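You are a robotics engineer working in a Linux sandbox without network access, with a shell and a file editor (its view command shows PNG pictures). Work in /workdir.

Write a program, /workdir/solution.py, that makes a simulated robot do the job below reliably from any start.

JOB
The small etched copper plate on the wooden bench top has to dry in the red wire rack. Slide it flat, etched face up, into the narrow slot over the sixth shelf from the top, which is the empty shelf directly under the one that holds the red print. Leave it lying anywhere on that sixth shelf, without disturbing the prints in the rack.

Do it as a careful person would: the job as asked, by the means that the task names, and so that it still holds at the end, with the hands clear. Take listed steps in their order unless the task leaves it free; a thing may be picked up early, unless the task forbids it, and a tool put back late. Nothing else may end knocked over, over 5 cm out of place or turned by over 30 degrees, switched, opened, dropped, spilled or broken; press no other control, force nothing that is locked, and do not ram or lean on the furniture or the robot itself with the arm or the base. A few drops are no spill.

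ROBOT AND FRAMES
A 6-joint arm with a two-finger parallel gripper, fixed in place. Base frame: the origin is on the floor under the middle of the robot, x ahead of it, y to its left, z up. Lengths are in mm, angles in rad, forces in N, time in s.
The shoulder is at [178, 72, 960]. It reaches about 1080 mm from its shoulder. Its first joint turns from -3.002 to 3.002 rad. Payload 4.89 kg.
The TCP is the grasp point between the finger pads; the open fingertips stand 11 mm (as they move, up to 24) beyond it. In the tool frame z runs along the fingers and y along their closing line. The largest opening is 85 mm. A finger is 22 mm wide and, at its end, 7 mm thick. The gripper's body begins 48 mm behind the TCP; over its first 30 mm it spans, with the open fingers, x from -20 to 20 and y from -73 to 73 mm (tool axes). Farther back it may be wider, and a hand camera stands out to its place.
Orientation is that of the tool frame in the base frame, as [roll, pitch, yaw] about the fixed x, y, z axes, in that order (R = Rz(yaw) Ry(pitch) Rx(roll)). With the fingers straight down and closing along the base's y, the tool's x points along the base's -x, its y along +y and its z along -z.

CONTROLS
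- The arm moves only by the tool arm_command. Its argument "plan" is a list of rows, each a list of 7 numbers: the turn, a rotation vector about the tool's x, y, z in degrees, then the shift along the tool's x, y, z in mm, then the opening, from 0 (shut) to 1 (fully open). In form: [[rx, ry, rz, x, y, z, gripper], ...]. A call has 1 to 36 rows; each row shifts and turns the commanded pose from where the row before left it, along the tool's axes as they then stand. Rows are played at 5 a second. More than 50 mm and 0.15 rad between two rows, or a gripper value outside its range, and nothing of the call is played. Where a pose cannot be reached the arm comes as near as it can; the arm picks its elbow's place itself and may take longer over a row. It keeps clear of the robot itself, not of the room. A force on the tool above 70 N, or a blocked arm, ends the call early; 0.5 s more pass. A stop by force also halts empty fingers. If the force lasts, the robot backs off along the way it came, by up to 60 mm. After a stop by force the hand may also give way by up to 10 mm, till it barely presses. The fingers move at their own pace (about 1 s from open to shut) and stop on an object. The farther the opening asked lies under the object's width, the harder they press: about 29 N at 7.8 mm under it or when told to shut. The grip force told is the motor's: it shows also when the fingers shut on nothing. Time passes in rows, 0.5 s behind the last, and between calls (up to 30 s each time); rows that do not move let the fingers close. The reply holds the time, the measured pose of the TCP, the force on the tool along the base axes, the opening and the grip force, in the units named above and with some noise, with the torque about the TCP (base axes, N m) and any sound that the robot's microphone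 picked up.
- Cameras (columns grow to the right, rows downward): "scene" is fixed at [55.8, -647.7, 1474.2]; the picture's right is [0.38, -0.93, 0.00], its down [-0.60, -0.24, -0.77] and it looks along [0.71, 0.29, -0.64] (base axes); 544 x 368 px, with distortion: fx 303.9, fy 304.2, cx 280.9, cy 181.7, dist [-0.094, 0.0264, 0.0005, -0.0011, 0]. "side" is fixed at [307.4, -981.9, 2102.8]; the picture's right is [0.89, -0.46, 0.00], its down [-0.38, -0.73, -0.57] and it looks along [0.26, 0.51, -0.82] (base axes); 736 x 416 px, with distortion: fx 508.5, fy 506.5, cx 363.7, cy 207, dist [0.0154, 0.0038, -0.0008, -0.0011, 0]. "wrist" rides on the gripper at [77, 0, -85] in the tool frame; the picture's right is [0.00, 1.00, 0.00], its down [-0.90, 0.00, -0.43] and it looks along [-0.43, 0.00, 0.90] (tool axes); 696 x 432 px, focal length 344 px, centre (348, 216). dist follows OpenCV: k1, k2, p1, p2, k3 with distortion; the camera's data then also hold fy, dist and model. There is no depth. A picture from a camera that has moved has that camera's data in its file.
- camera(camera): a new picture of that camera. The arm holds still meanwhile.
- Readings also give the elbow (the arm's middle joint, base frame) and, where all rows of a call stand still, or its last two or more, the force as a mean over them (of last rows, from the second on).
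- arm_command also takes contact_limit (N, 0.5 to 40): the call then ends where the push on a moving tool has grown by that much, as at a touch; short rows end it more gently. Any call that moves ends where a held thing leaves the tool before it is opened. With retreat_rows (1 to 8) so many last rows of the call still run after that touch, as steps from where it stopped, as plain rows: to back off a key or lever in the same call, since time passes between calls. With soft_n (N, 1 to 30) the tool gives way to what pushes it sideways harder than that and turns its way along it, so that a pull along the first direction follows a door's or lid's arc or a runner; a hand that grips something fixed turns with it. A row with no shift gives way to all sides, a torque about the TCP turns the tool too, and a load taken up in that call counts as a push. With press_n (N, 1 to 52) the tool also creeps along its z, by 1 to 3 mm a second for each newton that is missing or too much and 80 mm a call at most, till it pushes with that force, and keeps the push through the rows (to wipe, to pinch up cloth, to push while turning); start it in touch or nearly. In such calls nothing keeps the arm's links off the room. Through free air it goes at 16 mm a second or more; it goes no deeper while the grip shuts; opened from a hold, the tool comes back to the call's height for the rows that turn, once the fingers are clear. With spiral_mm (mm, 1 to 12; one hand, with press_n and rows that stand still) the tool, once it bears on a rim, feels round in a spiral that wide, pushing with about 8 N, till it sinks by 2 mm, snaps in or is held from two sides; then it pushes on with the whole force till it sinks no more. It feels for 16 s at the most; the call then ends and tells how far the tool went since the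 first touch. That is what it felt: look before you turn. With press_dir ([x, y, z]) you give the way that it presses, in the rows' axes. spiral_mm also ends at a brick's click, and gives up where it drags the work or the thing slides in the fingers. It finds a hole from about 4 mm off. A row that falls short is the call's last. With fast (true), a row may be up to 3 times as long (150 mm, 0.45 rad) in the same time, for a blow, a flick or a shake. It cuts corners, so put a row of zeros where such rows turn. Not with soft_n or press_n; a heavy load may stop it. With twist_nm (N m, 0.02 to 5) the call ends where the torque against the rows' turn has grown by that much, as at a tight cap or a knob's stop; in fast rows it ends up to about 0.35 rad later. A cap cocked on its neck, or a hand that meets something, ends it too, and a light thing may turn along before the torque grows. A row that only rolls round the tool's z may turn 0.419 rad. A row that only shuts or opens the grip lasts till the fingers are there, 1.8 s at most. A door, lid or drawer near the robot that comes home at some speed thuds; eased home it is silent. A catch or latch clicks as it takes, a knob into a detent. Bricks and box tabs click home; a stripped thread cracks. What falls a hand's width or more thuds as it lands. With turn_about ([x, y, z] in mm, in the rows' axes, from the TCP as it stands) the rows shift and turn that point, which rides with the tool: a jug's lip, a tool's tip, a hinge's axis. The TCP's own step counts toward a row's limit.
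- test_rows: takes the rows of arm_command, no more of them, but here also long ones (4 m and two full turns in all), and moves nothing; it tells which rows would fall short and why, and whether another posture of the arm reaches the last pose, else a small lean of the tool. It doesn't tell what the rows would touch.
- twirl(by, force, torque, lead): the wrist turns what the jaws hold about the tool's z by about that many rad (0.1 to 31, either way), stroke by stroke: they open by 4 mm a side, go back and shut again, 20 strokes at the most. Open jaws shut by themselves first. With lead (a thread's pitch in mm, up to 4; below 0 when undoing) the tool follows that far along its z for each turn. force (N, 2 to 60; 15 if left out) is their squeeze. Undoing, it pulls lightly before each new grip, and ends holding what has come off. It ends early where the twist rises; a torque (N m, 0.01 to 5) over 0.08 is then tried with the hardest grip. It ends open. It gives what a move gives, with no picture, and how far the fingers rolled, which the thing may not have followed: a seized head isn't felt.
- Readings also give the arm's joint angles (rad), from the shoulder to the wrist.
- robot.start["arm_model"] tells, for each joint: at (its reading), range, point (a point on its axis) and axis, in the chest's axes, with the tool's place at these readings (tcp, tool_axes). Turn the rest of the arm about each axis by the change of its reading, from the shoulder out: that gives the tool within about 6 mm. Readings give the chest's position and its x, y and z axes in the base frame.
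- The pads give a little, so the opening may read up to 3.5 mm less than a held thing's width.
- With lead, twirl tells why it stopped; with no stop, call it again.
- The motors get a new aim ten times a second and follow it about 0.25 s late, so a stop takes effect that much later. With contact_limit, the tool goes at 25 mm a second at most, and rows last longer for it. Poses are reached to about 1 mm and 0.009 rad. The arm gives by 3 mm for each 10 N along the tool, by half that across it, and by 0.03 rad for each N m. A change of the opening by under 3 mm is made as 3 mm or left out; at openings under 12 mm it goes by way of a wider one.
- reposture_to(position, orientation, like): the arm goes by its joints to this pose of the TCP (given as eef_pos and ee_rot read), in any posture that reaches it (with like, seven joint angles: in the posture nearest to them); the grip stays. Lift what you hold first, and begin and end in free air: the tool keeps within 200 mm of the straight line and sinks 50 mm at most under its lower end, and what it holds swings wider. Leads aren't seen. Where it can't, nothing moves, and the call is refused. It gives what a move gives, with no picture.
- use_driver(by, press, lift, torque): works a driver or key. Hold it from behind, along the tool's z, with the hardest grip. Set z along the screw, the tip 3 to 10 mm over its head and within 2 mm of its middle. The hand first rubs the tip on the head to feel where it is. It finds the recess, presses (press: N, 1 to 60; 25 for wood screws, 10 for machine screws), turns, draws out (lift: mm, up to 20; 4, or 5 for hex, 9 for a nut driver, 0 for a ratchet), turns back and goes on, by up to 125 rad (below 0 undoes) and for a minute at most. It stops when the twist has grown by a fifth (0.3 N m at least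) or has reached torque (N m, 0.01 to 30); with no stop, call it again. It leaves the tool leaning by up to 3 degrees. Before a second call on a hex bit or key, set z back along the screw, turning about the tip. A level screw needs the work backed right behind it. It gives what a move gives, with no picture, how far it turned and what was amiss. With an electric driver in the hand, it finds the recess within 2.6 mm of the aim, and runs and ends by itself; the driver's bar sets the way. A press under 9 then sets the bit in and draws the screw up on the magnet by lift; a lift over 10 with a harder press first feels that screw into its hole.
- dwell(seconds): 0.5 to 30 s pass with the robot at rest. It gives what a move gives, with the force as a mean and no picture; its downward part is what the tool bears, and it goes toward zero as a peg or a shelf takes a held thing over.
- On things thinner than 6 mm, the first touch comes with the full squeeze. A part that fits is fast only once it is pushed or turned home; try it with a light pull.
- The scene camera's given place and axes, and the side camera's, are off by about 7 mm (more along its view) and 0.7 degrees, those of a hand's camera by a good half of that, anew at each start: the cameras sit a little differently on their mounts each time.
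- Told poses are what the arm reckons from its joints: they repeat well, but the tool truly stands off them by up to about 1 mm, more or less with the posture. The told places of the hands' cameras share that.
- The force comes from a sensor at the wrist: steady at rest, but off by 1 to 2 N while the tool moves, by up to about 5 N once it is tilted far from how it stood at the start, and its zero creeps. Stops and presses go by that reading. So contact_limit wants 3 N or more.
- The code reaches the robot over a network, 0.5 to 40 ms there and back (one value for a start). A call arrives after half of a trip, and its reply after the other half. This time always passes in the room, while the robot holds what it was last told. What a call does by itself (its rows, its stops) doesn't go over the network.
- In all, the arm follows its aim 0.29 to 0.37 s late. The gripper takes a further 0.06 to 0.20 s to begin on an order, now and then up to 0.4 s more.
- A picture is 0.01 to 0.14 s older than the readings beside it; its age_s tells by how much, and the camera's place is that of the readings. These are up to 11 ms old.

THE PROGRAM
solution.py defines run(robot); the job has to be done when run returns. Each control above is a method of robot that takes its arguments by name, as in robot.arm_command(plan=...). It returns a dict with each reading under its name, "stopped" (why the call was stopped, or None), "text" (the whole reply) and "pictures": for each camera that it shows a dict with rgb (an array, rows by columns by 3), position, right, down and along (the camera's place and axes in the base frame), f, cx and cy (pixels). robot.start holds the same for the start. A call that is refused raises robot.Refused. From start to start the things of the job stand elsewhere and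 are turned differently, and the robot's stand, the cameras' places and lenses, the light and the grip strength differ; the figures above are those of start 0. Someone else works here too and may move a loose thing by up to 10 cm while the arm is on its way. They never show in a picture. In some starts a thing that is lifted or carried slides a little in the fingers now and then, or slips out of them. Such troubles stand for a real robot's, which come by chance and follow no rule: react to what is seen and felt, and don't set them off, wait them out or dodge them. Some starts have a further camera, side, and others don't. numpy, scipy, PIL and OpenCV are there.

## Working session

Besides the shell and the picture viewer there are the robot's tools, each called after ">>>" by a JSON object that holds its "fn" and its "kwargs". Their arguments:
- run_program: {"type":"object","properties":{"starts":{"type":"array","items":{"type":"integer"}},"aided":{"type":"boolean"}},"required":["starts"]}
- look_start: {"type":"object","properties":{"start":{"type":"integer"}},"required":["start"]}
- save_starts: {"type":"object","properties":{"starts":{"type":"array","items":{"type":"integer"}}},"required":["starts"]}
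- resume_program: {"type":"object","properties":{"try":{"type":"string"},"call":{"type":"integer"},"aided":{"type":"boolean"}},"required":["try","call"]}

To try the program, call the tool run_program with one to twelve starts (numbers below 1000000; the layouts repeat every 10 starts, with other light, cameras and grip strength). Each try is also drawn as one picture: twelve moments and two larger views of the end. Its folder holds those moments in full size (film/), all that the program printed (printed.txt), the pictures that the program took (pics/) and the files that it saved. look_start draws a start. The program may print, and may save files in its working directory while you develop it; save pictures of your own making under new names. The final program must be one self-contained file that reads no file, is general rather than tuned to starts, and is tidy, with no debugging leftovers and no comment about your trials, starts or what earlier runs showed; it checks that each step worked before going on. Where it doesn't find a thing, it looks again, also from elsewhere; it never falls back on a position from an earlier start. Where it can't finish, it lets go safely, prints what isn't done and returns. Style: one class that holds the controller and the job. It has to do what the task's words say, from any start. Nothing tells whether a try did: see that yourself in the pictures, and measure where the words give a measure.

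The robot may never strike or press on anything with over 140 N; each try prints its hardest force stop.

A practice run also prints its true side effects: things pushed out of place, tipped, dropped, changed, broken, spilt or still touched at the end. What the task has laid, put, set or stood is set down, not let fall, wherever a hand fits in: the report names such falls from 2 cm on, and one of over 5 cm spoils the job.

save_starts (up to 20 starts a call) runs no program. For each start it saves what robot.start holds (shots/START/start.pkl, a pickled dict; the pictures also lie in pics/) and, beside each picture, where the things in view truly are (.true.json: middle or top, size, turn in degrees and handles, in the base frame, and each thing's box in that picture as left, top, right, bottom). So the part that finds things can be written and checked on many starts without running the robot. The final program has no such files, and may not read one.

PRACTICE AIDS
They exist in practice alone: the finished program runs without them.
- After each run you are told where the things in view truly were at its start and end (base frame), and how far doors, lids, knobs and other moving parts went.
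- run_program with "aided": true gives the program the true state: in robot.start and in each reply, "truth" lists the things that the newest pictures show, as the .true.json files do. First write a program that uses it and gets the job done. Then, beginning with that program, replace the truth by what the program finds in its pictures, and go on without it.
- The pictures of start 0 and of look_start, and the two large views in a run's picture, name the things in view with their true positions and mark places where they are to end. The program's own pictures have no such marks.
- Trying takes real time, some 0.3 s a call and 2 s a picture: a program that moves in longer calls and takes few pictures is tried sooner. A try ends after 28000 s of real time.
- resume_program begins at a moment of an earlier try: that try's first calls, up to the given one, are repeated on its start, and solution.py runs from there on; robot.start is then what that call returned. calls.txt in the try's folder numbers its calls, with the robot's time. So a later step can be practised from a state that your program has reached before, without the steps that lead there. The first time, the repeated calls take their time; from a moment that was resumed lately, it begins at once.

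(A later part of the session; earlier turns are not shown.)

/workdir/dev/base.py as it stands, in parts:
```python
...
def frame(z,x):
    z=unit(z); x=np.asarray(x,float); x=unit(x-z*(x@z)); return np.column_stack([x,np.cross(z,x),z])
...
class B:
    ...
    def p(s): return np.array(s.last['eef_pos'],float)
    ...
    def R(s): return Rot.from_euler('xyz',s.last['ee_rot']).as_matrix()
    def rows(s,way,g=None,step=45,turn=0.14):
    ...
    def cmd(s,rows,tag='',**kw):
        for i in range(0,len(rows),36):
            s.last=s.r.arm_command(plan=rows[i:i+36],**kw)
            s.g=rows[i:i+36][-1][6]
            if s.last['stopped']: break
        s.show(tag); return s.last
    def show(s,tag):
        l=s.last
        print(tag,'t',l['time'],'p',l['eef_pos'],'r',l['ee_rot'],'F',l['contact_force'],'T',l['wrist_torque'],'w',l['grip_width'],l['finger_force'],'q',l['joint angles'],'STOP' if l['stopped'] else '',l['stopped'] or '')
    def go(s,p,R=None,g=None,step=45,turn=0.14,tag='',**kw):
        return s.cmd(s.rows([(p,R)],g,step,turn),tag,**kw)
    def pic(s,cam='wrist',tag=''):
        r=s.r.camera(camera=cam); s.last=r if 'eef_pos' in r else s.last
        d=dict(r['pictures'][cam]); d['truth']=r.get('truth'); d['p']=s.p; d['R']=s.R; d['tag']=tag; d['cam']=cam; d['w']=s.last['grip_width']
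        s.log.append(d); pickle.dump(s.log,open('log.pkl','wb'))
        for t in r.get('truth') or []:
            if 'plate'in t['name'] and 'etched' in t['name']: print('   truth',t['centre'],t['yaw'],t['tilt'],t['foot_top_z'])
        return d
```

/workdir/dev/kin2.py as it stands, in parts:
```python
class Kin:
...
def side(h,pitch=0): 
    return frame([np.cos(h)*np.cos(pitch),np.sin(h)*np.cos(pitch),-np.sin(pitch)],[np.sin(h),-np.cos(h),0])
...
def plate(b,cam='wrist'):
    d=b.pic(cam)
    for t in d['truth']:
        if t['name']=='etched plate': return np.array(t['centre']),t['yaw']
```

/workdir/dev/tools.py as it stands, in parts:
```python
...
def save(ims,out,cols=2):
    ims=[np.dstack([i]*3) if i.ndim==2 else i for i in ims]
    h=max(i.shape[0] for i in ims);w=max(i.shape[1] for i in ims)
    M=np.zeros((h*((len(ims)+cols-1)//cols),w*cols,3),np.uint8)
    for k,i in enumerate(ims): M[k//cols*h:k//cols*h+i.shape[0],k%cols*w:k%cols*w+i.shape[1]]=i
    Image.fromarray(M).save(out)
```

View /workdir/pics/m.png

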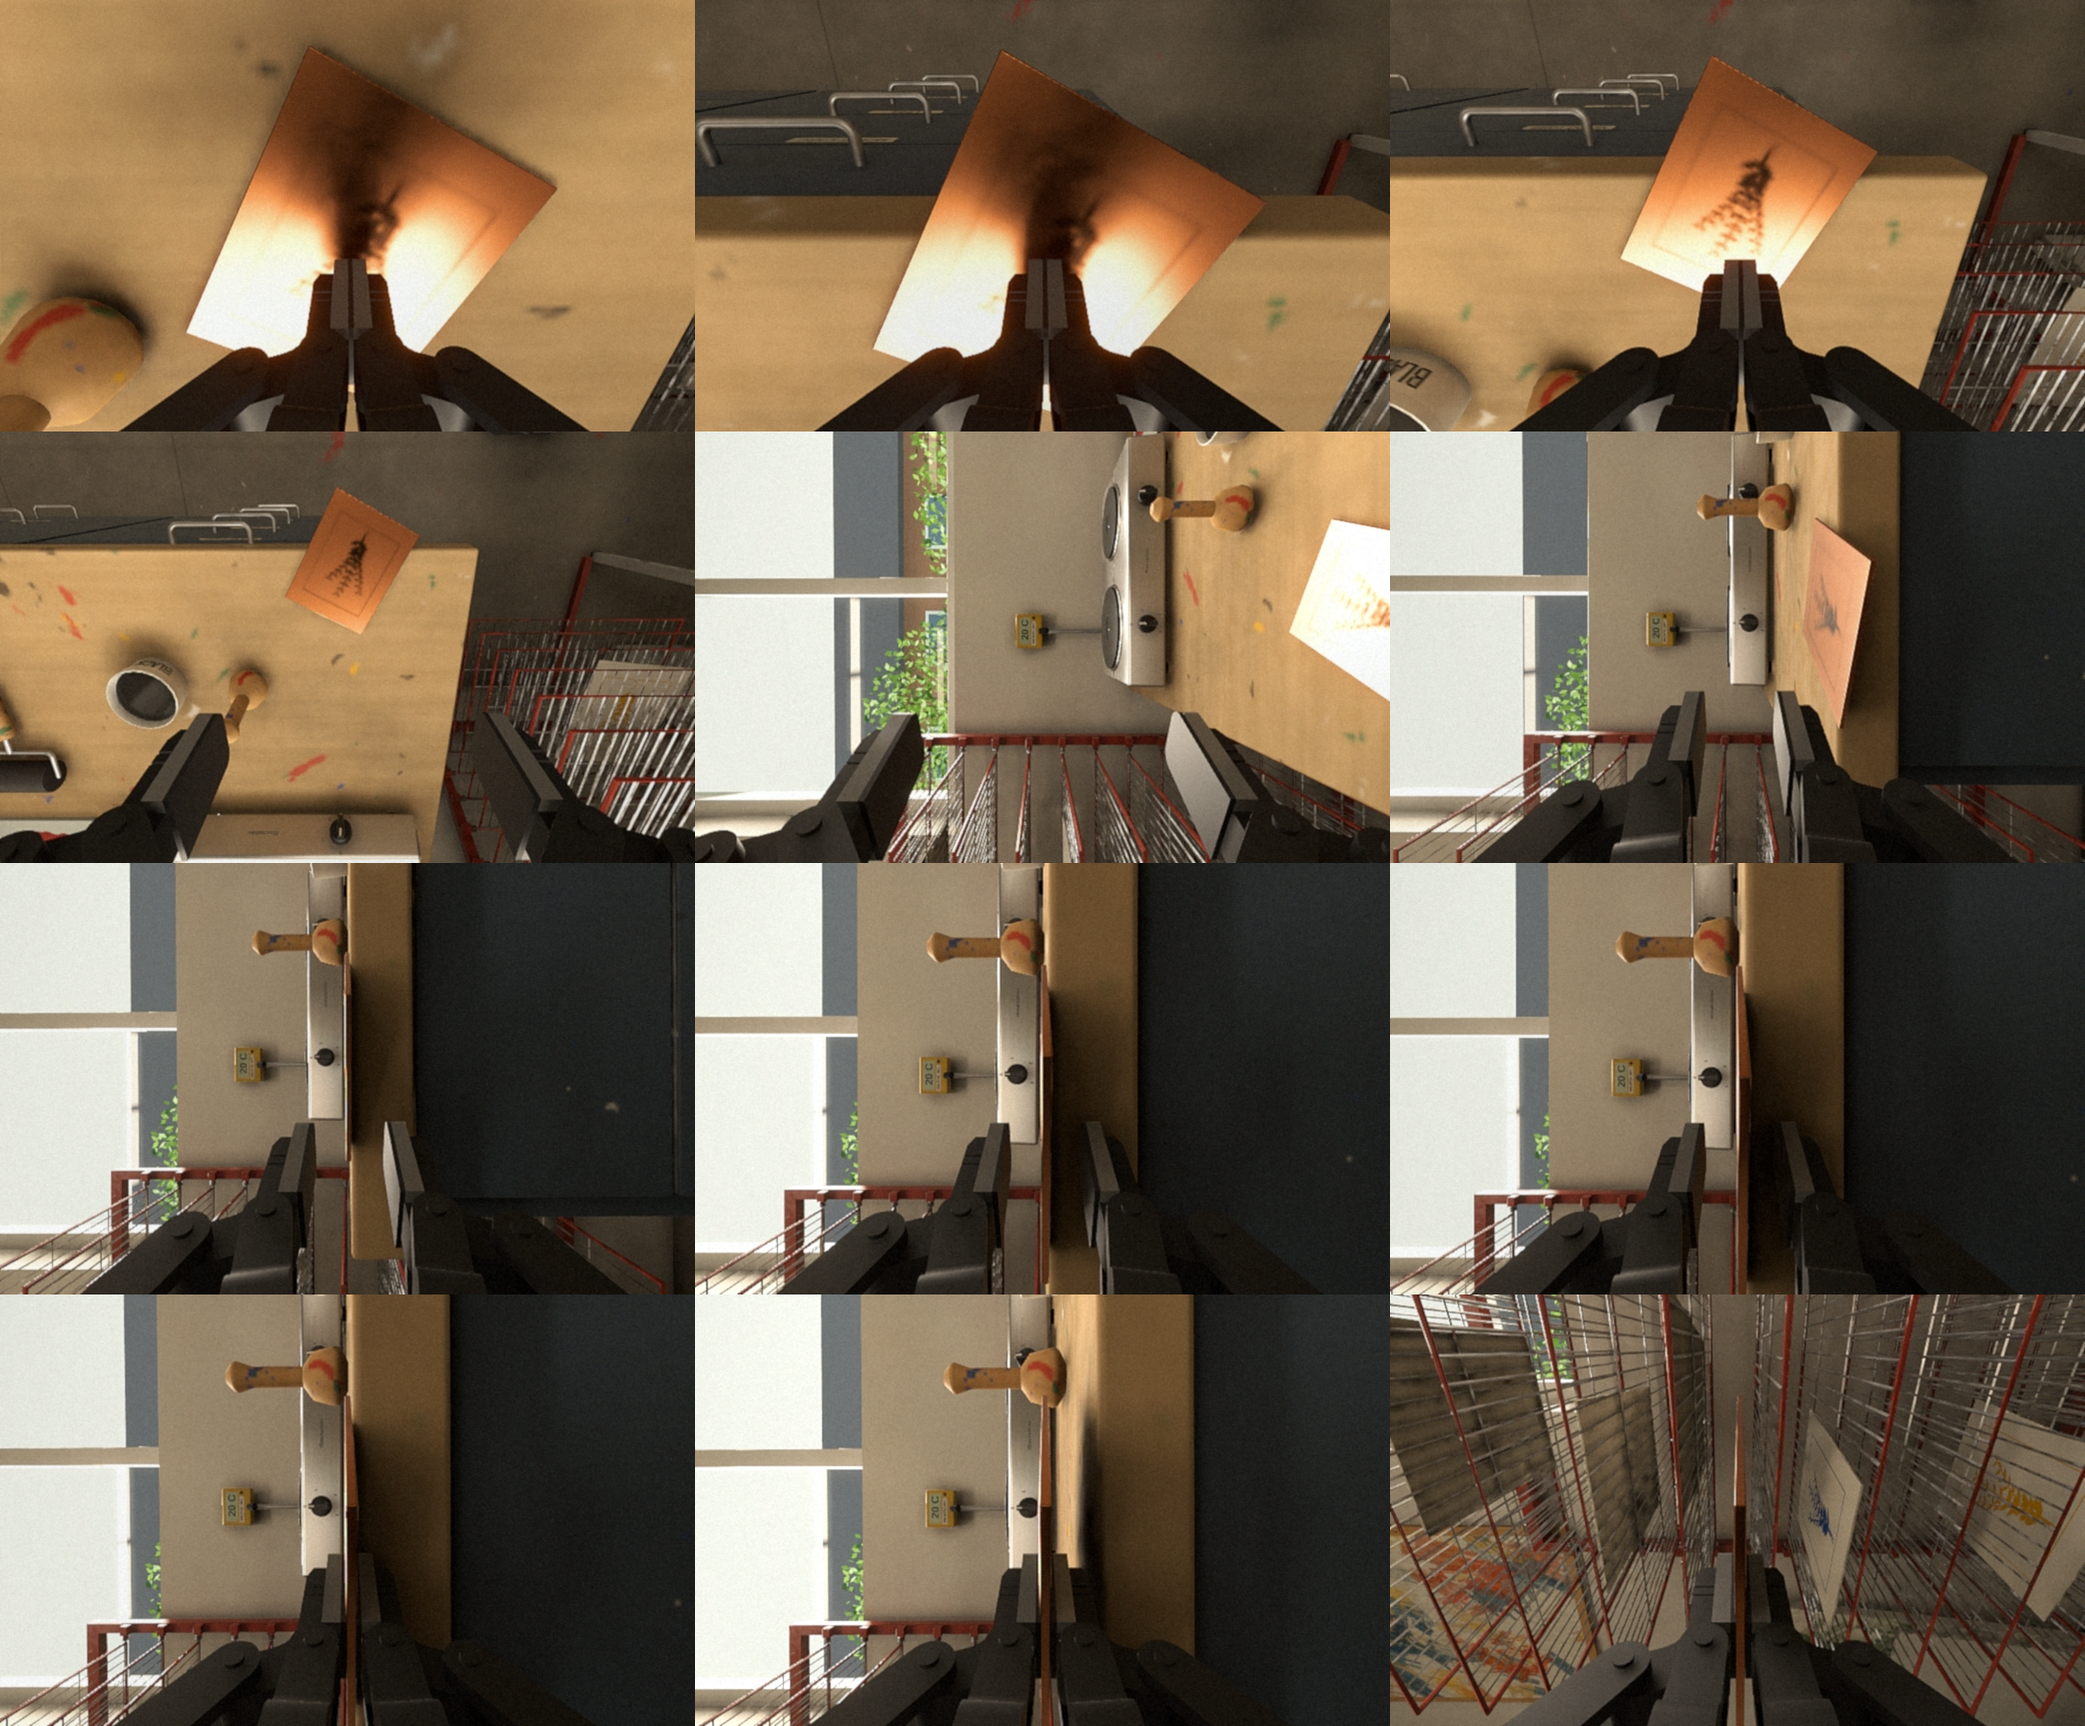

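View /workdir/pics/m2.png

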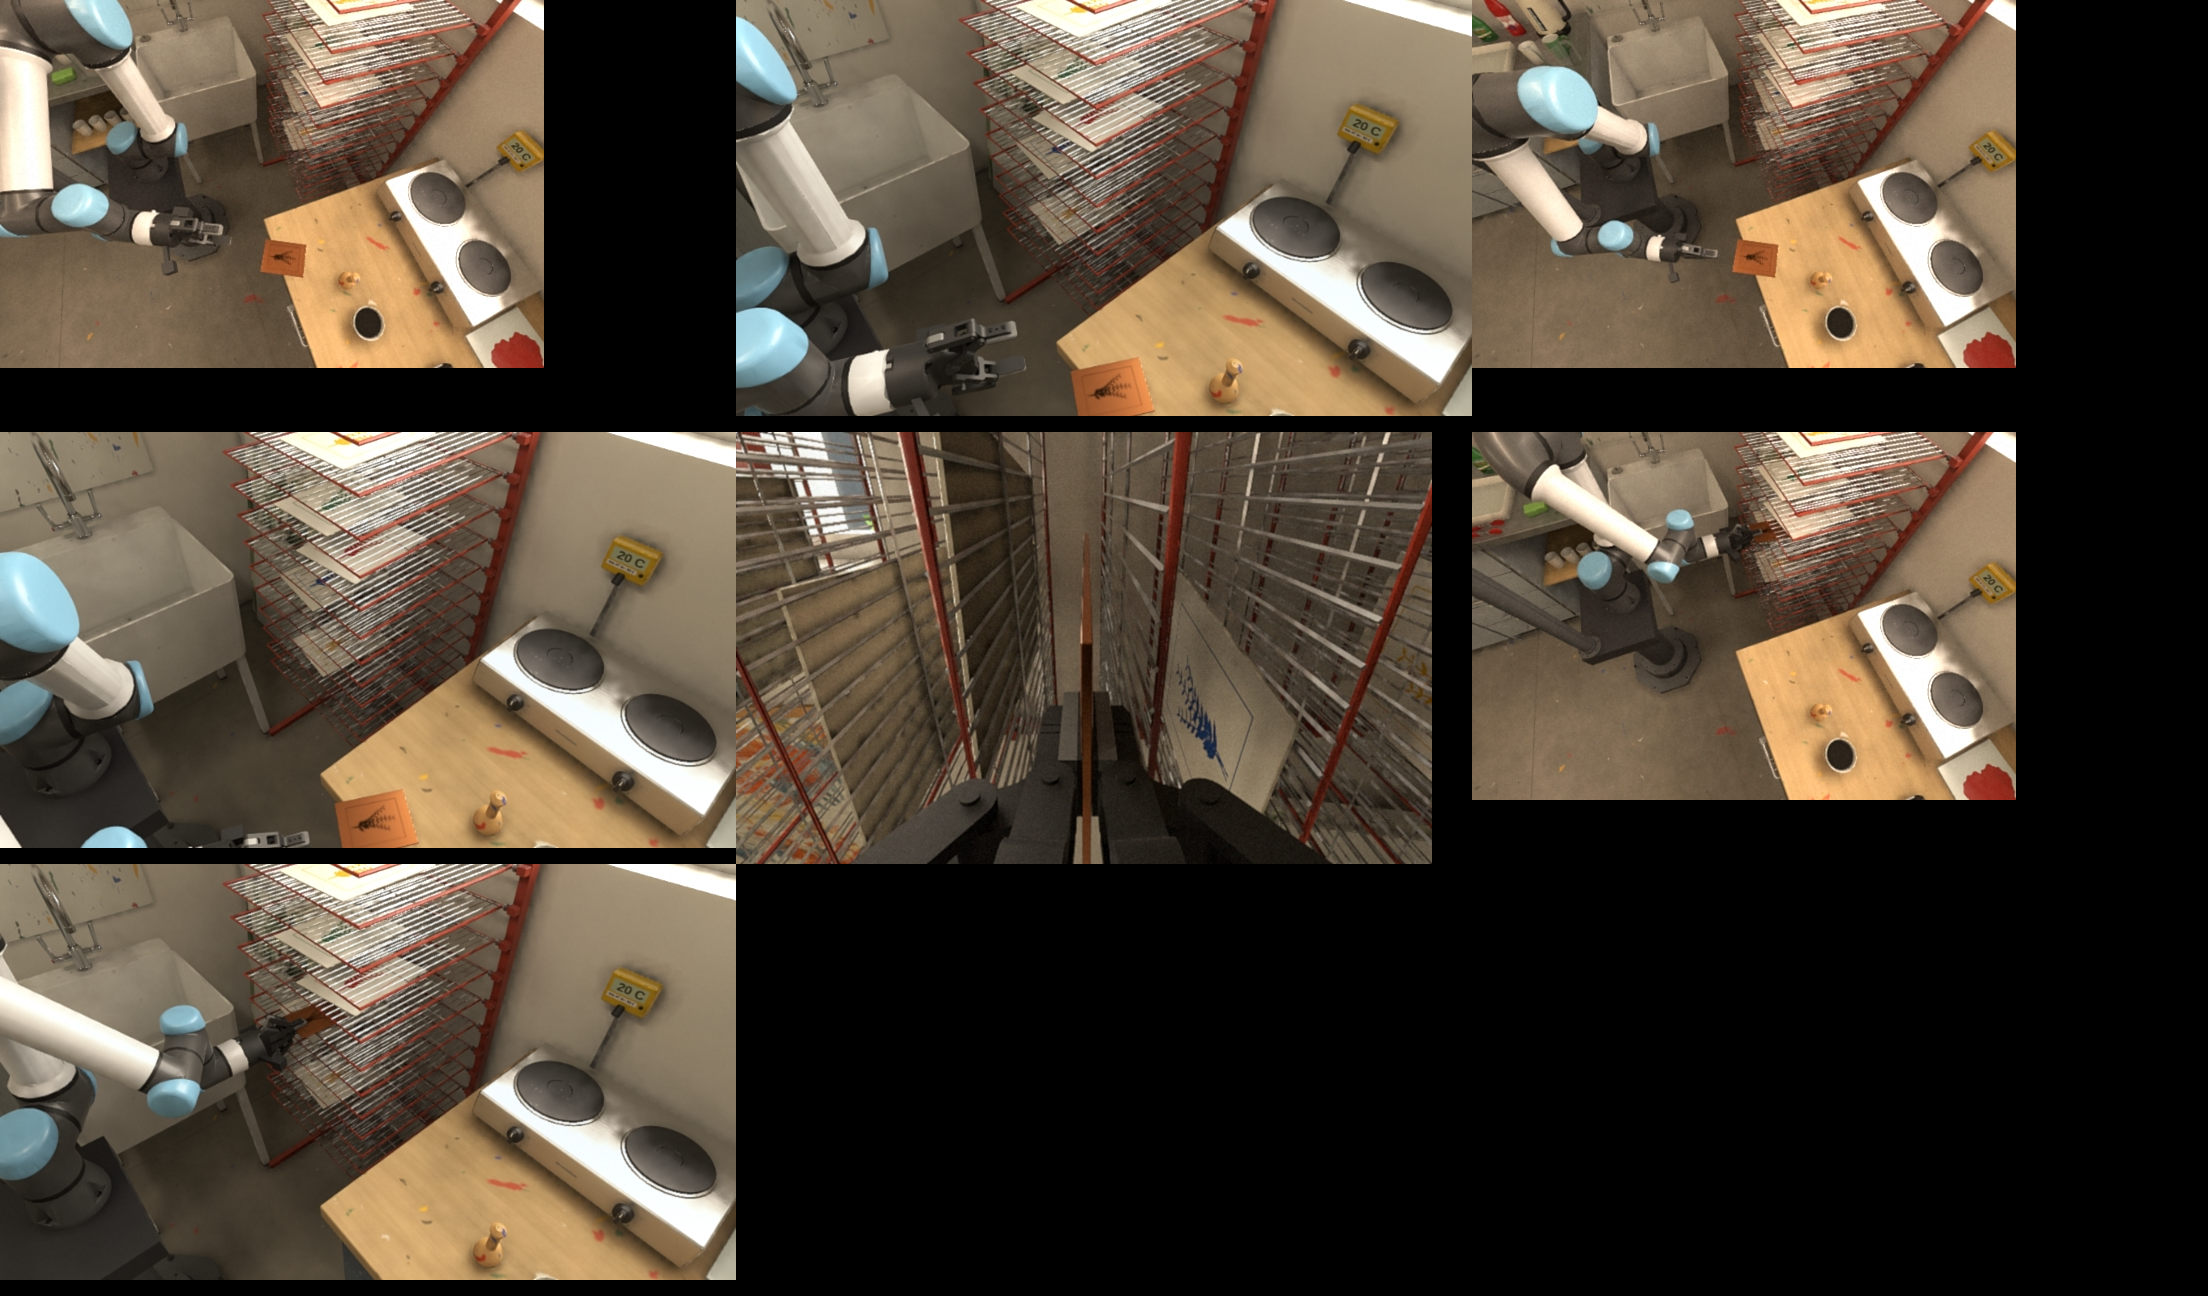

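```bash
cd /workdir; tail -5 runs/005_start5/calls.txt; cat > dev/e4.py <<'E'
def run(robot):
    b=B(robot); k=Kin(robot.start); b.g=0
    rx=670; R=side(0); u=R[:,2]
    b.go(b.p+[0,0,-35],R,step=3,contact_limit=3,tag='down'); b.last=robot.dwell(seconds=0.5); b.show('dwell'); plate(b)
    z=b.p[2]
    b.go(b.p+[0,0,1.5],R,tag='up'); b.last=robot.dwell(seconds=0.5); b.show('dwell')
    b.go(b.p+u*25,R,step=2,contact_limit=4,tag='bar'); plate(b)
    xb=b.p[0]+24
    b.go([b.p[0]-2,b.p[1],z],R,tag='back'); b.last=robot.dwell(seconds=0.5); b.show('dwell')
    b.cmd([[0]*6+[.25]]*2,tag='open'); b.last=robot.dwell(seconds=0.5); b.show('dwell'); plate(b)
    b.go(b.p-u*85,R,step=15,tag='out'); c,yaw=plate(b)
    b.go(b.p+[0,0,45],side(0,.26),g=0,tag='look'); b.pic()
    b.go(b.p+[0,0,60],side(0,.5),g=0,tag='look'); b.pic()
    pitch=np.radians(18); S=side(0,pitch)
    def tcp(x,y,zz): return np.array([x,y,zz])-S@np.array([0,7,24.])
    b.go(tcp(xb-80,c[1],z-1.5+1),S,tag='pre'); b.pic()
    b.go(tcp(xb-20,c[1],z-1.5+1),S,step=4,contact_limit=8,tag='push'); plate(b)
    b.go(tcp(xb+5,c[1],z-1.5+1),S,step=4,contact_limit=8,tag='push'); plate(b)
    b.go(tcp(xb+30,c[1],z-1.5+1),S,step=4,contact_limit=8,tag='push'); plate(b); b.pic('side')
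    b.go(b.p+[-60,0,8],S,step=10,tag='out'); plate(b)
    b.go(tcp(xb+12,c[1],z+10),S,step=10,tag='over bar')
    b.go(tcp(xb+4,c[1],z+10),S,step=10,tag='over bar')
    b.go(tcp(xb+4,c[1],z-8),S,step=2,contact_limit=3,tag='touch bar'); print('expected',tcp(xb+4,c[1],z-1.5))
    b.go(b.p+[0,0,12],S)
    b.go(tcp(xb+40,c[1],z+10),S,step=5,contact_limit=5,tag='over plate')
    b.go(tcp(xb+40,c[1],z-8),S,step=2,contact_limit=3,tag='touch plate'); plate(b)
    dn=(S.T@[0,0,-1]).tolist()
    b.cmd([[0]*7]*3,press_n=8,press_dir=dn,tag='press'); plate(b)
    b.go(b.p+[15,0,0],None,step=3,press_n=8,press_dir=dn,tag='drag'); plate(b)
    b.go(b.p+[0,0,8],S); b.go(b.p+[-100,0,0],S,step=10); plate(b)
    b.go(b.p+[0,0,30],S,g=1); b.pic()
E
cat dev/base.py dev/kin2.py dev/e4.py > solution.py
```

```text
44 40.0 s camera
45 43.9 s arm_command
46 43.9 s camera
47 43.9 s camera
48 44.0 s camera
```

>>> {"fn": "resume_program", "kwargs": {"try": "005_start5", "call": 45, "aided": true}}

```text
start 5: the program ran to its end; ended at 89 s after 45 calls; force stops 0; side effects: none; picture: runs/006_start5/film.png
truly, at the start (base frame, mm): etched plate middle [566.0, -555.0, 881.0], turned -118.0 degrees
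truly, at the end (base frame, mm): etched plate middle [741.0, -48.0, 980.0], turned -91.0 degrees; drying rack sixth leaf top top [870.0, 20.0, 979.0], turned -90.0 degrees; mounted print middle [830.0, -56.0, 1065.0], turned -83.0 degrees; mounted print middle [830.0, 22.0, 1150.0], turned -87.0 degrees; drying rack fifth leaf middle [878.0, 20.0, 1060.0], turned to -0.0 degrees (shut 0.0, open 40.0); drying rack sixth leaf middle [878.0, 20.0, 975.0], turned to -0.0 degrees (shut 0.0, open 40.0); mounted print middle [830.0, 71.0, 895.0], turned -96.0 degrees; drying rack fourth leaf middle [878.0, 20.0, 1145.0], turned to -0.0 degrees (shut 0.0, open 40.0); drying rack seventh leaf middle [878.0, 20.0, 890.0], turned to -0.0 degrees (shut 0.0, open 40.0); drying rack third leaf middle [878.0, 20.0, 1230.0], turned to -0.0 degrees (shut 0.0, open 40.0); mounted print middle [830.0, -46.0, 1320.0], turned -88.0 degrees; drying rack eighth leaf middle [878.0, 20.0, 805.0], turned to -0.0 degrees (shut 0.0, open 40.0); drying rack second leaf middle [878.0, 20.0, 1315.0], turned to -0.0 degrees (shut 0.0, open 40.0); drying rack ninth leaf middle [878.0, 20.0, 720.0], turned to -0.0 degrees (shut 0.0, open 40.0)
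truly, parts that move: left hot plate heat dial turns from 210 (shut) to 0 (open) degrees: 210 at the start, 210 to 210 on the way, 210 at the end; right hot plate heat dial turns from 210 (shut) to 0 (open) degrees: 210 at the start, 210 to 210 on the way, 210 at the end; print bench proofs drawer slides from 0 (shut) to 466 (open) mm: 0 at the start, 0 to 0 on the way, 0 at the end; drying rack sixth leaf turns from 0 (shut) to 40 (open) degrees: -0 at the start, -0 to -0 on the way, -0 at the end; drying rack fifth leaf turns from 0 (shut) to 40 (open) degrees: -0 at the start, -0 to 0.6 on the way, -0 at the end; drying rack seventh leaf turns from 0 (shut) to 40 (open) degrees: -0 at the start, -0 to -0 on the way, -0 at the end; drying rack fourth leaf turns from 0 (shut) to 40 (open) degrees: -0 at the start, -0 to -0 on the way, -0 at the end; drying rack eighth leaf turns from 0 (shut) to 40 (open) degrees: -0 at the start, -0 to -0 on the way, -0 at the end
48.0, 980.0] -91.0 0 [979.0, 982.0]
over bar t 72.8 p [657.2, -50.2, 1003.7] r [-1.88, -0.003, -1.571] F [2.1, -3.1, 1.8] T [0.12, 0.41, 0.41] w 0.0 22.6 q [-0.506, 0.115, 0.0, 2.025, 0.218, -1.093, 1.4]  
over bar t 73.6 p [648.4, -51.0, 1004.2] r [-1.889, -0.001, -1.562] F [2.3, -2.3, 1.9] T [0.11, 0.42, 0.33] w 0.0 23.0 q [-0.525, 0.096, 0.0, 2.039, 0.201, -1.066, 1.388]  
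touch bar t 75.8 p [648.6, -51.3, 993.8] r [-1.887, -0.002, -1.571] F [2.4, -2.6, 3.7] T [0.12, 0.52, 0.38] w 0.0 23.3 q [-0.52, 0.11, 0.0, 2.056, 0.236, -1.079, 1.393] STOP stopped in row 8: the force on the tool changed by as much as was asked; the commanded pose now lies on the row's line, as far along as the tool got
expected [648.94 -51.   992.67]
 t 76.7 p [648.2, -51.0, 1005.6] r [-1.888, -0.002, -1.571] F [2.5, -2.0, 1.7] T [0.11, 0.37, 0.26] w 0.0 23.1 q [-0.52, 0.094, 0.0, 2.039, 0.199, -1.08, 1.393]  
over plate t 78.9 p [685.1, -51.3, 1005.2] r [-1.882, 0.002, -1.571] F [1.5, -2.1, 2.2] T [0.08, 0.41, 0.3] w 0.0 23.1 q [-0.473, 0.176, 0.0, 1.946, 0.204, -1.121, 1.417]  
touch plate t 80.7 p [685.1, -51.1, 997.4] r [-1.88, 0.003, -1.571] F [2.0, -2.2, 2.8] T [0.1, 0.38, 0.31] w 0.0 23.4 q [-0.473, 0.187, 0.0, 1.957, 0.227, -1.121, 1.419] STOP stopped in row 6: the force on the tool changed by as much as was asked; the commanded pose now lies on the row's line, as far along as the tool got
   truth [733.0, -48.0, 980.0] -91.0 0 [979.0, 982.0]
press t 82.0 p [685.1, -51.1, 997.3] r [-1.876, 0.002, -1.571] F [1.5, -2.1, 7.6] T [0.15, 0.37, 0.34] w 0.0 22.8 q [-0.473, 0.187, 0.0, 1.958, 0.234, -1.121, 1.419]  
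   truth [733.0, -48.0, 980.0] -91.0 0 [979.0, 982.0]
drag t 83.7 p [693.3, -51.0, 997.3] r [-1.878, 0.004, -1.571] F [-12.3, -3.1, 6.8] T [0.24, 0.68, 0.51] w 0.0 23.2 q [-0.463, 0.206, 0.0, 1.934, 0.229, -1.133, 1.424]  
   truth [741.0, -48.0, 980.0] -91.0 0 [979.0, 982.0]
 t 84.6 p [694.5, -51.1, 1002.0] r [-1.864, 0.003, -1.573] F [-16.4, -3.3, -2.6] T [0.24, -0.78, 0.39] w 0.0 23.3 q [-0.461, 0.201, 0.0, 1.936, 0.239, -1.131, 1.431]  
 t 87.2 p [600.9, -51.6, 1006.0] r [-1.906, -0.004, -1.573] F [2.0, -2.8, 2.3] T [0.16, 0.46, 0.37] w 0.0 23.6 q [-0.599, -0.017, 0.0, 2.145, 0.159, -1.012, 1.347]  
   truth [741.0, -48.0, 980.0] -91.0 0 [979.0, 982.0]
 t 88.8 p [600.1, -51.6, 1035.4] r [-1.89, -0.002, -1.565] F [1.8, -2.2, 1.6] T [0.11, 0.35, 0.29] w 85.1 0.0 q [-0.607, -0.061, 0.0, 2.108, 0.093, -0.993, 1.353]  
   truth [741.0, -48.0, 980.0] -91.0 0 [979.0, 982.0]
```

```bash
cd /workdir; head -28 runs/006_start5/printed.txt | sed -E 's/q \[[^]]*\]//' | cut -c1-180; cd dev; python3 -c "
from tools import *
L=pickle.load(open('../runs/006_start5/log.pkl','rb'))
print([(i,d['cam']) for i,d in enumerate(L)])
save([np.rot90(L[i]['rgb'],-1) for i in (1,3,4,5,9,11,14,15)],'../pics/m.png',4)
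"
```

```text
down t 46.6 p [630.8, -49.8, 980.0] r [-1.566, 0.002, -1.576] F [2.3, -2.9, 0.7] T [0.0, 0.67, 0.42] w 2.6 24.9  STOP stopped in row 11: the force on the tool changed by as much as
dwell t 47.6 p [630.8, -49.8, 980.1] r [-1.566, 0.002, -1.576] F [2.3, -3.0, 0.3] T [0.01, 0.68, 0.41] w 2.6 25.0   
   truth [686.0, -51.0, 981.0] -94.0 0 [979.0, 982.0]
up t 48.5 p [630.7, -49.7, 980.7] r [-1.571, 0.002, -1.567] F [2.5, -3.1, 0.2] T [0.03, 0.66, 0.45] w 2.6 24.8   
dwell t 49.5 p [630.7, -49.7, 980.8] r [-1.571, 0.002, -1.567] F [2.0, -3.0, -0.1] T [0.02, 0.66, 0.45] w 2.6 24.7   
bar t 51.8 p [641.6, -50.4, 980.7] r [-1.571, 0.002, -1.567] F [1.6, -3.7, -0.7] T [0.02, 0.6, 0.52] w 2.6 24.5  STOP stopped in row 9: the force on the tool changed by as much as 
   truth [697.0, -51.0, 981.0] -94.0 0 [979.0, 983.0]
back t 52.6 p [639.8, -49.9, 980.4] r [-1.569, -0.002, -1.576] F [2.2, -2.8, -0.3] T [0.05, 0.59, 0.39] w 2.6 24.7   
dwell t 53.6 p [639.8, -49.8, 980.3] r [-1.567, -0.002, -1.576] F [2.2, -3.0, -0.3] T [0.05, 0.56, 0.41] w 2.6 24.8   
open t 55.1 p [639.8, -49.8, 980.3] r [-1.567, -0.002, -1.576] F [1.9, -2.9, 2.5] T [0.03, 0.41, 0.4] w 20.8 0.1   
dwell t 56.1 p [639.8, -49.8, 980.4] r [-1.567, -0.002, -1.576] F [2.1, -3.1, 2.6] T [0.03, 0.42, 0.43] w 20.8 0.0   
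   truth [695.0, -51.0, 980.0] -94.0 0 [979.0, 982.0]
out t 58.0 p [554.7, -50.4, 981.1] r [-1.576, 0.002, -1.569] F [2.5, -3.2, 2.5] T [0.06, 0.41, 0.47] w 20.8 0.0   
   truth [695.0, -51.0, 980.0] -94.0 0 [979.0, 982.0]
look t 59.1 p [554.2, -49.5, 1025.8] r [-1.829, -0.005, -1.571] F [1.7, -2.7, 1.9] T [0.11, 0.38, 0.38] w 0.0 23.1   
   truth [695.0, -51.0, 980.0] -94.0 0 [979.0, 982.0]
look t 60.1 p [554.6, -49.9, 1086.3] r [-2.07, 0.0, -1.574] F [1.1, -2.3, 0.7] T [0.18, 0.21, 0.29] w 0.0 23.2   
   truth [695.0, -51.0, 980.0] -94.0 0 [979.0, 982.0]
pre t 61.4 p [564.4, -51.1, 993.2] r [-1.887, 0.0, -1.564] F [1.8, -2.5, 2.6] T [0.13, 0.49, 0.36] w 0.0 23.3   
   truth [695.0, -51.0, 980.0] -94.0 0 [979.0, 982.0]
push t 65.3 p [625.0, -51.6, 993.8] r [-1.887, -0.002, -1.572] F [0.2, -2.6, 4.0] T [0.09, 0.31, 0.32] w 0.0 23.1   
   truth [706.0, -50.0, 980.0] -93.0 0 [979.0, 982.0]
push t 67.4 p [649.9, -50.6, 994.5] r [-1.883, 0.007, -1.573] F [-0.5, -3.1, 5.4] T [0.1, 0.46, 0.36] w 0.0 23.0   
   truth [730.0, -48.0, 980.0] -91.0 0 [979.0, 982.0]
push t 68.6 p [651.9, -50.7, 993.9] r [-1.885, 0.007, -1.573] F [0.4, -2.5, 3.4] T [0.12, 0.46, 0.39] w 0.0 23.0  STOP stopped in row 3: the force on the tool changed by as much as
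   truth [733.0, -48.0, 980.0] -91.0 0 [979.0, 982.0]
   truth [733.0, -48.0, 980.0] -91.0 0 [979.0, 982.0]
out t 70.7 p [592.7, -50.8, 1001.3] r [-1.886, -0.001, -1.573] F [1.7, -3.5, 2.1] T [0.18, 0.4, 0.49] w 0.0 23.5   
[(0, 'wrist'), (1, 'wrist'), (2, 'wrist'), (3, 'wrist'), (4, 'wrist'), (5, 'wrist'), (6, 'wrist'), (7, 'wrist'), (8, 'wrist'), (9, 'wrist'), (10, 'side'), (11, 'wrist'), (12, 'wrist'), (13, 'wrist'), (14, 'wrist'), (15, 'wrist'), (16, 'wrist')]
```

View /workdir/pics/m.png

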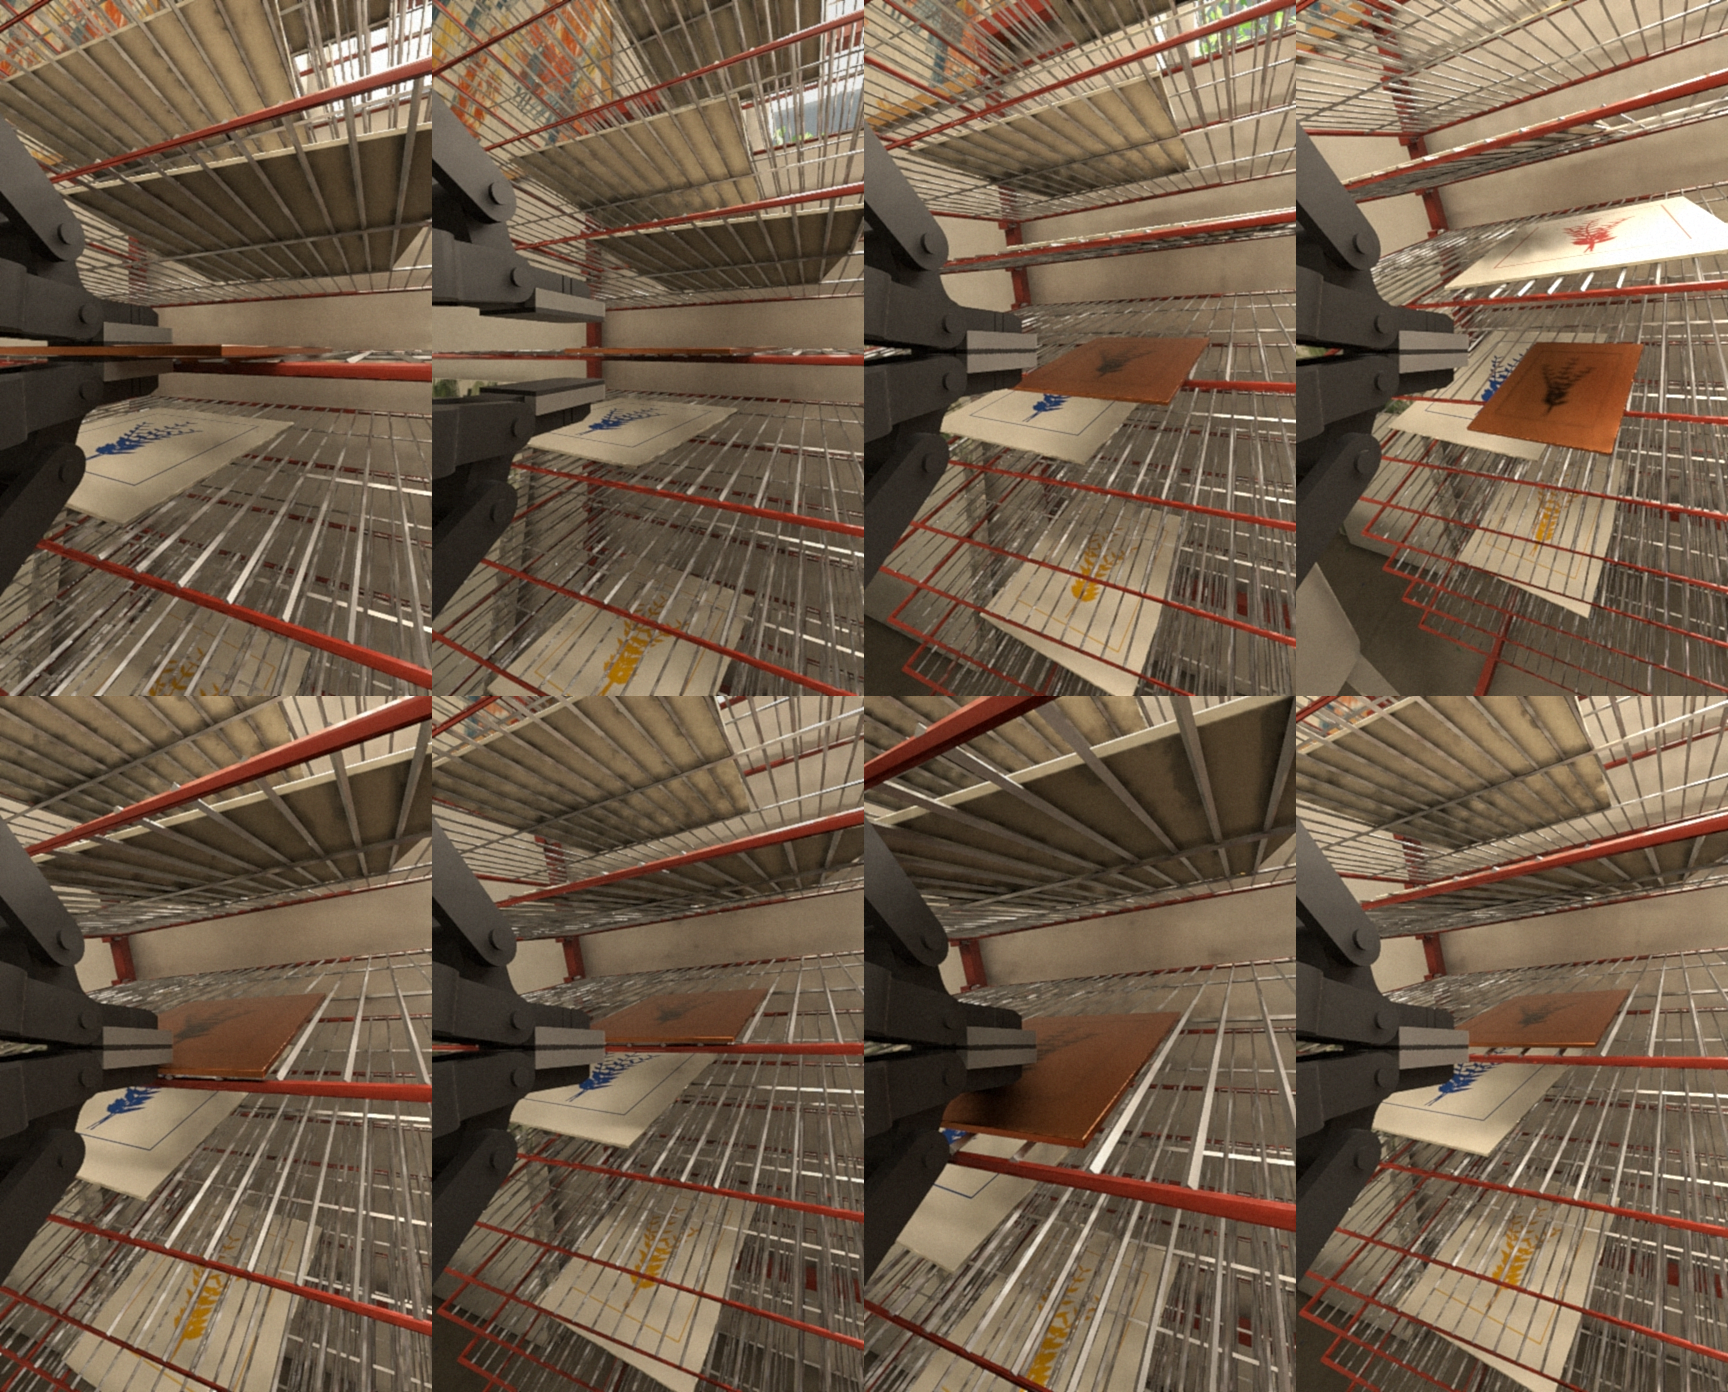

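```bash
cd /workdir; grep -n "" runs/006_start5/calls.txt | sed -n 44,62p; cat > dev/e5.py <<'E'
def run(robot):
    b=B(robot); k=Kin(robot.start); b.g=0
    xb=665.6; z=980.3
    b.go(b.p+[0,0,30],side(0,.2),g=0,tag='look'); c,yaw=plate(b)
    for pitch,F in ((12,8),(8,8),(15,5),(12,10)):
        print('pitch',pitch)
        S=side(0,np.radians(pitch))
        def tcp(x,y,zz): return np.array([x,y,zz])-S@np.array([0,7,24.])
        b.go(tcp(xb+16,c[1],z+16),S,step=15,tag='over')
        b.go(tcp(xb+16,c[1],z-8),S,step=3,contact_limit=3,tag='touch plate'); print('   tip edge z',(b.p+S@[0,7,24])[2]); plate(b)
        dn=(S.T@[0,0,-1]).tolist()
        b.cmd([[0]*7]*2,press_n=F,press_dir=dn,tag='press')
        b.go(b.p+[20,0,0],None,step=3,press_n=F,press_dir=dn,tag='drag'); plate(b)
        b.go(b.p+[-1,0,8],S,tag='lift'); plate(b)
    b.go(b.p+[-100,0,0],S,step=10); plate(b)
E
cat dev/base.py dev/kin2.py dev/e5.py > solution.py
```

```text
44:44 40.0 s camera
45:45 43.9 s arm_command
46:46 46.6 s arm_command
47:47 47.6 s dwell
48:48 47.6 s camera
49:49 48.5 s arm_command
50:50 49.5 s dwell
51:51 51.8 s arm_command
52:52 51.8 s camera
53:53 52.6 s arm_command
54:54 53.6 s dwell
55:55 55.1 s arm_command
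56:56 56.1 s dwell
57:57 56.1 s camera
58:58 58.0 s arm_command
59:59 58.0 s camera
60:60 59.1 s arm_command
61:61 59.1 s camera
62:62 60.1 s arm_command
```

>>> {"fn": "resume_program", "kwargs": {"try": "006_start5", "call": 58, "aided": true}}

```text
start 5: the program ran to its end; ended at 90 s after 36 calls; force stops 0; side effects: none; picture: runs/007_start5/film.png
truly, at the start (base frame, mm): etched plate middle [566.0, -555.0, 881.0], turned -118.0 degrees
truly, at the end (base frame, mm): etched plate middle [759.0, -47.0, 980.0], turned -90.0 degrees; drying rack sixth leaf top top [870.0, 20.0, 979.0], turned -90.0 degrees; mounted print middle [830.0, -56.0, 1065.0], turned -83.0 degrees; mounted print middle [830.0, 71.0, 895.0], turned -96.0 degrees; mounted print middle [830.0, 22.0, 1150.0], turned -87.0 degrees; drying rack sixth leaf middle [878.0, 20.0, 975.0], turned to -0.0 degrees (shut 0.0, open 40.0); drying rack fifth leaf middle [878.0, 20.0, 1060.0], turned to -0.0 degrees (shut 0.0, open 40.0); drying rack seventh leaf middle [878.0, 20.0, 890.0], turned to -0.0 degrees (shut 0.0, open 40.0); drying rack fourth leaf middle [878.0, 20.0, 1145.0], turned to -0.0 degrees (shut 0.0, open 40.0); drying rack eighth leaf middle [878.0, 20.0, 805.0], turned to -0.0 degrees (shut 0.0, open 40.0); drying rack third leaf middle [878.0, 20.0, 1230.0], turned to -0.0 degrees (shut 0.0, open 40.0); mounted print middle [830.0, -46.0, 1320.0], turned -88.0 degrees; drying rack ninth leaf middle [878.0, 20.0, 720.0], turned to -0.0 degrees (shut 0.0, open 40.0); drying rack second leaf middle [878.0, 20.0, 1315.0], turned to -0.0 degrees (shut 0.0, open 40.0)
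truly, parts that move: drying rack sixth leaf turns from 0 (shut) to 40 (open) degrees: -0 at the start, -0 to -0 on the way, -0 at the end; drying rack fifth leaf turns from 0 (shut) to 40 (open) degrees: -0 at the start, -0 to -0 on the way, -0 at the end; drying rack seventh leaf turns from 0 (shut) to 40 (open) degrees: -0 at the start, -0 to -0 on the way, -0 at the end; drying rack fourth leaf turns from 0 (shut) to 40 (open) degrees: -0 at the start, -0 to -0 on the way, -0 at the end; drying rack eighth leaf turns from 0 (shut) to 40 (open) degrees: -0 at the start, -0 to -0 on the way, -0 at the end; drying rack third leaf turns from 0 (shut) to 40 (open) degrees: -0 at the start, -0 to -0 on the way, -0 at the end; drying rack ninth leaf turns from 0 (shut) to 40 (open) degrees: -0 at the start, -0 to -0 on the way, -0 at the end; drying rack second leaf turns from 0 (shut) to 40 (open) degrees: -0 at the start, -0 to -0 on the way, -0 at the end
 0.0 23.1 q [-0.51, 0.108, 0.0, 2.047, 0.293, -1.082, 1.431]  
touch plate t 76.3 p [660.3, -51.1, 996.7] r [-1.836, 0.005, -1.564] F [2.3, -2.5, 3.4] T [0.11, 0.48, 0.37] w 0.0 23.3 q [-0.513, 0.129, 0.0, 2.056, 0.311, -1.07, 1.428] STOP stopped in row 7: the force on the tool changed by as much as was asked; the commanded pose now lies on the row's line, as far along as the tool got
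   tip edge z 983.7268621335161
   truth [728.0, -47.0, 980.0] -91.0 0 [979.0, 982.0]
press t 77.4 p [660.3, -51.1, 996.7] r [-1.834, 0.005, -1.564] F [2.1, -2.8, 5.9] T [0.13, 0.47, 0.4] w 0.0 23.3 q [-0.513, 0.129, 0.0, 2.056, 0.312, -1.07, 1.428]  
drag t 79.5 p [679.9, -51.1, 996.9] r [-1.836, 0.005, -1.564] F [0.7, -2.9, 2.7] T [0.12, 0.35, 0.41] w 0.0 22.9 q [-0.487, 0.173, 0.0, 2.002, 0.304, -1.094, 1.435]  
   truth [741.0, -47.0, 980.0] -91.0 0 [979.0, 982.0]
lift t 80.4 p [679.1, -50.8, 1004.4] r [-1.833, -0.007, -1.572] F [1.8, -3.0, 1.6] T [0.12, 0.34, 0.4] w 0.0 23.2 q [-0.482, 0.159, 0.0, 1.998, 0.295, -1.11, 1.431]  
   truth [741.0, -47.0, 980.0] -91.0 0 [979.0, 982.0]
pitch 12
over t 81.5 p [659.5, -50.8, 1008.5] r [-1.784, 0.002, -1.573] F [2.2, -2.4, 2.0] T [0.11, 0.39, 0.34] w 0.0 23.7 q [-0.513, 0.105, 0.0, 2.08, 0.372, -1.073, 1.456]  
touch plate t 83.4 p [660.3, -51.1, 995.5] r [-1.775, -0.002, -1.572] F [2.2, -3.1, 3.6] T [0.1, 0.53, 0.46] w 0.0 22.9 q [-0.513, 0.127, 0.0, 2.101, 0.426, -1.072, 1.457] STOP stopped in row 7: the force on the tool changed by as much as was asked; the commanded pose now lies on the row's line, as far along as the tool got
   tip edge z 983.6630862152372
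   truth [741.0, -47.0, 980.0] -91.0 0 [979.0, 982.0]
press t 84.5 p [660.2, -51.1, 995.4] r [-1.771, -0.002, -1.573] F [1.8, -2.6, 8.6] T [0.13, 0.48, 0.42] w 0.0 23.0 q [-0.513, 0.129, 0.0, 2.103, 0.433, -1.072, 1.459]  
drag t 86.5 p [679.1, -51.0, 995.6] r [-1.771, -0.002, -1.573] F [-0.9, -3.3, 7.3] T [0.11, 0.35, 0.4] w 0.0 23.8 q [-0.487, 0.171, 0.0, 2.053, 0.424, -1.098, 1.464]  
   truth [759.0, -47.0, 980.0] -90.0 0 [979.0, 982.0]
lift t 87.4 p [679.1, -50.7, 1000.7] r [-1.784, 0.001, -1.573] F [1.9, -3.2, 2.2] T [0.11, 0.43, 0.45] w 0.0 23.3 q [-0.485, 0.162, 0.0, 2.037, 0.387, -1.098, 1.463]  
   truth [759.0, -47.0, 980.0] -90.0 0 [979.0, 982.0]
 t 90.1 p [579.0, -51.6, 1001.5] r [-1.784, 0.001, -1.573] F [1.9, -2.0, 1.6] T [0.1, 0.35, 0.28] w 0.0 22.8 q [-0.665, -0.079, 0.0, 2.292, 0.374, -0.925, 1.41]  
   truth [759.0, -47.0, 980.0] -90.0 0 [979.0, 982.0]
```

```bash
cd /workdir; sed -E 's/q \[[^]]*\]//; s/STOP.*/STOP/' runs/007_start5/printed.txt | head -24 | cut -c1-150
cat > dev/e6.py <<'E'
def survey_pose(b,bear,rad=340,z=1240,pitch=.35):
    e=np.array([np.cos(bear),np.sin(bear),0.])
    return np.array([60,0,z])+e*rad, frame(e*np.sin(pitch)-np.array([0,0,np.cos(pitch)]),-e)
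def run(robot):
    b=B(robot); k=Kin(robot.start)
    b0=np.arctan2(b.p[1],b.p[0]-60)
    bs=np.radians([-120,-60,0,60])
    if b0>np.radians(-30): bs=bs[::-1]
    b.go(*survey_pose(b,b0),g=0)
    for a in bs:
        way=[survey_pose(b,t) for t in np.linspace(b0,a,int(abs(a-b0)/.12)+2)[1:]]
        b.cmd(b.rows(way)); b0=a; b.pic(tag='survey')
E
cat dev/base.py dev/kin2.py dev/e6.py > solution.py
```

```text
look t 59.1 p [554.4, -50.4, 1010.7] r [-1.772, -0.005, -1.573] F [2.0, -2.9, 2.0] T [0.09, 0.38, 0.39] w 0.0 23.5   
   truth [694.0, -51.0, 980.0] -94.0 0 [979.0, 982.0]
pitch 12
over t 61.4 p [660.1, -51.0, 1008.5] r [-1.779, -0.002, -1.572] F [1.6, -2.8, 2.3] T [0.1, 0.42, 0.4] w 0.0 23.4   
touch plate t 62.4 p [659.7, -50.8, 1007.5] r [-1.78, -0.002, -1.572] F [1.6, -2.7, 2.0] T [0.09, 0.38, 0.38] w 0.0 23.4  STOP
   tip edge z 995.6630862152372
   truth [694.0, -51.0, 980.0] -94.0 0 [979.0, 982.0]
press t 63.5 p [659.6, -51.1, 1006.0] r [-1.78, -0.004, -1.571] F [1.6, -2.2, 4.5] T [0.06, 0.45, 0.34] w 0.0 23.6   
drag t 65.6 p [677.5, -50.8, 1004.7] r [-1.789, -0.005, -1.572] F [-3.0, -2.7, 9.3] T [0.03, 0.76, 0.35] w 0.0 22.8   
   truth [710.0, -47.0, 987.0] -91.0 8 [976.0, 997.0]
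lift t 66.4 p [678.6, -51.2, 1010.9] r [-1.769, 0.005, -1.563] F [1.8, -3.4, 2.1] T [0.12, 0.39, 0.45] w 0.0 23.3   
   truth [711.0, -47.0, 980.0] -91.0 0 [979.0, 982.0]
pitch 8
over t 67.5 p [658.3, -50.2, 1006.4] r [-1.714, 0.003, -1.574] F [2.3, -2.9, 2.4] T [0.07, 0.44, 0.41] w 0.0 23.3   
touch plate t 69.3 p [659.6, -50.8, 995.9] r [-1.712, 0.004, -1.574] F [2.4, -3.1, 2.9] T [0.09, 0.38, 0.44] w 0.0 23.3  STOP
   tip edge z 985.6279690957674
   truth [711.0, -47.0, 980.0] -91.0 0 [979.0, 982.0]
press t 70.4 p [659.5, -50.8, 995.7] r [-1.705, 0.002, -1.574] F [1.9, -2.5, 7.5] T [0.12, 0.34, 0.41] w 0.0 23.3   
drag t 72.4 p [677.9, -50.7, 995.6] r [-1.709, 0.003, -1.573] F [-0.8, -1.9, 6.4] T [0.1, 0.36, 0.37] w 0.0 23.6   
   truth [728.0, -47.0, 980.0] -91.0 0 [979.0, 982.0]
lift t 73.3 p [678.1, -50.5, 1001.9] r [-1.712, -0.004, -1.572] F [1.8, -3.1, 1.9] T [0.07, 0.38, 0.43] w 0.0 22.9   
   truth [728.0, -47.0, 980.0] -91.0 0 [979.0, 982.0]
pitch 15
over t 74.4 p [660.0, -51.5, 1009.5] r [-1.827, 0.0, -1.574] F [1.8, -2.8, 2.6] T [0.13, 0.47, 0.4] w 0.0 23.1   
```

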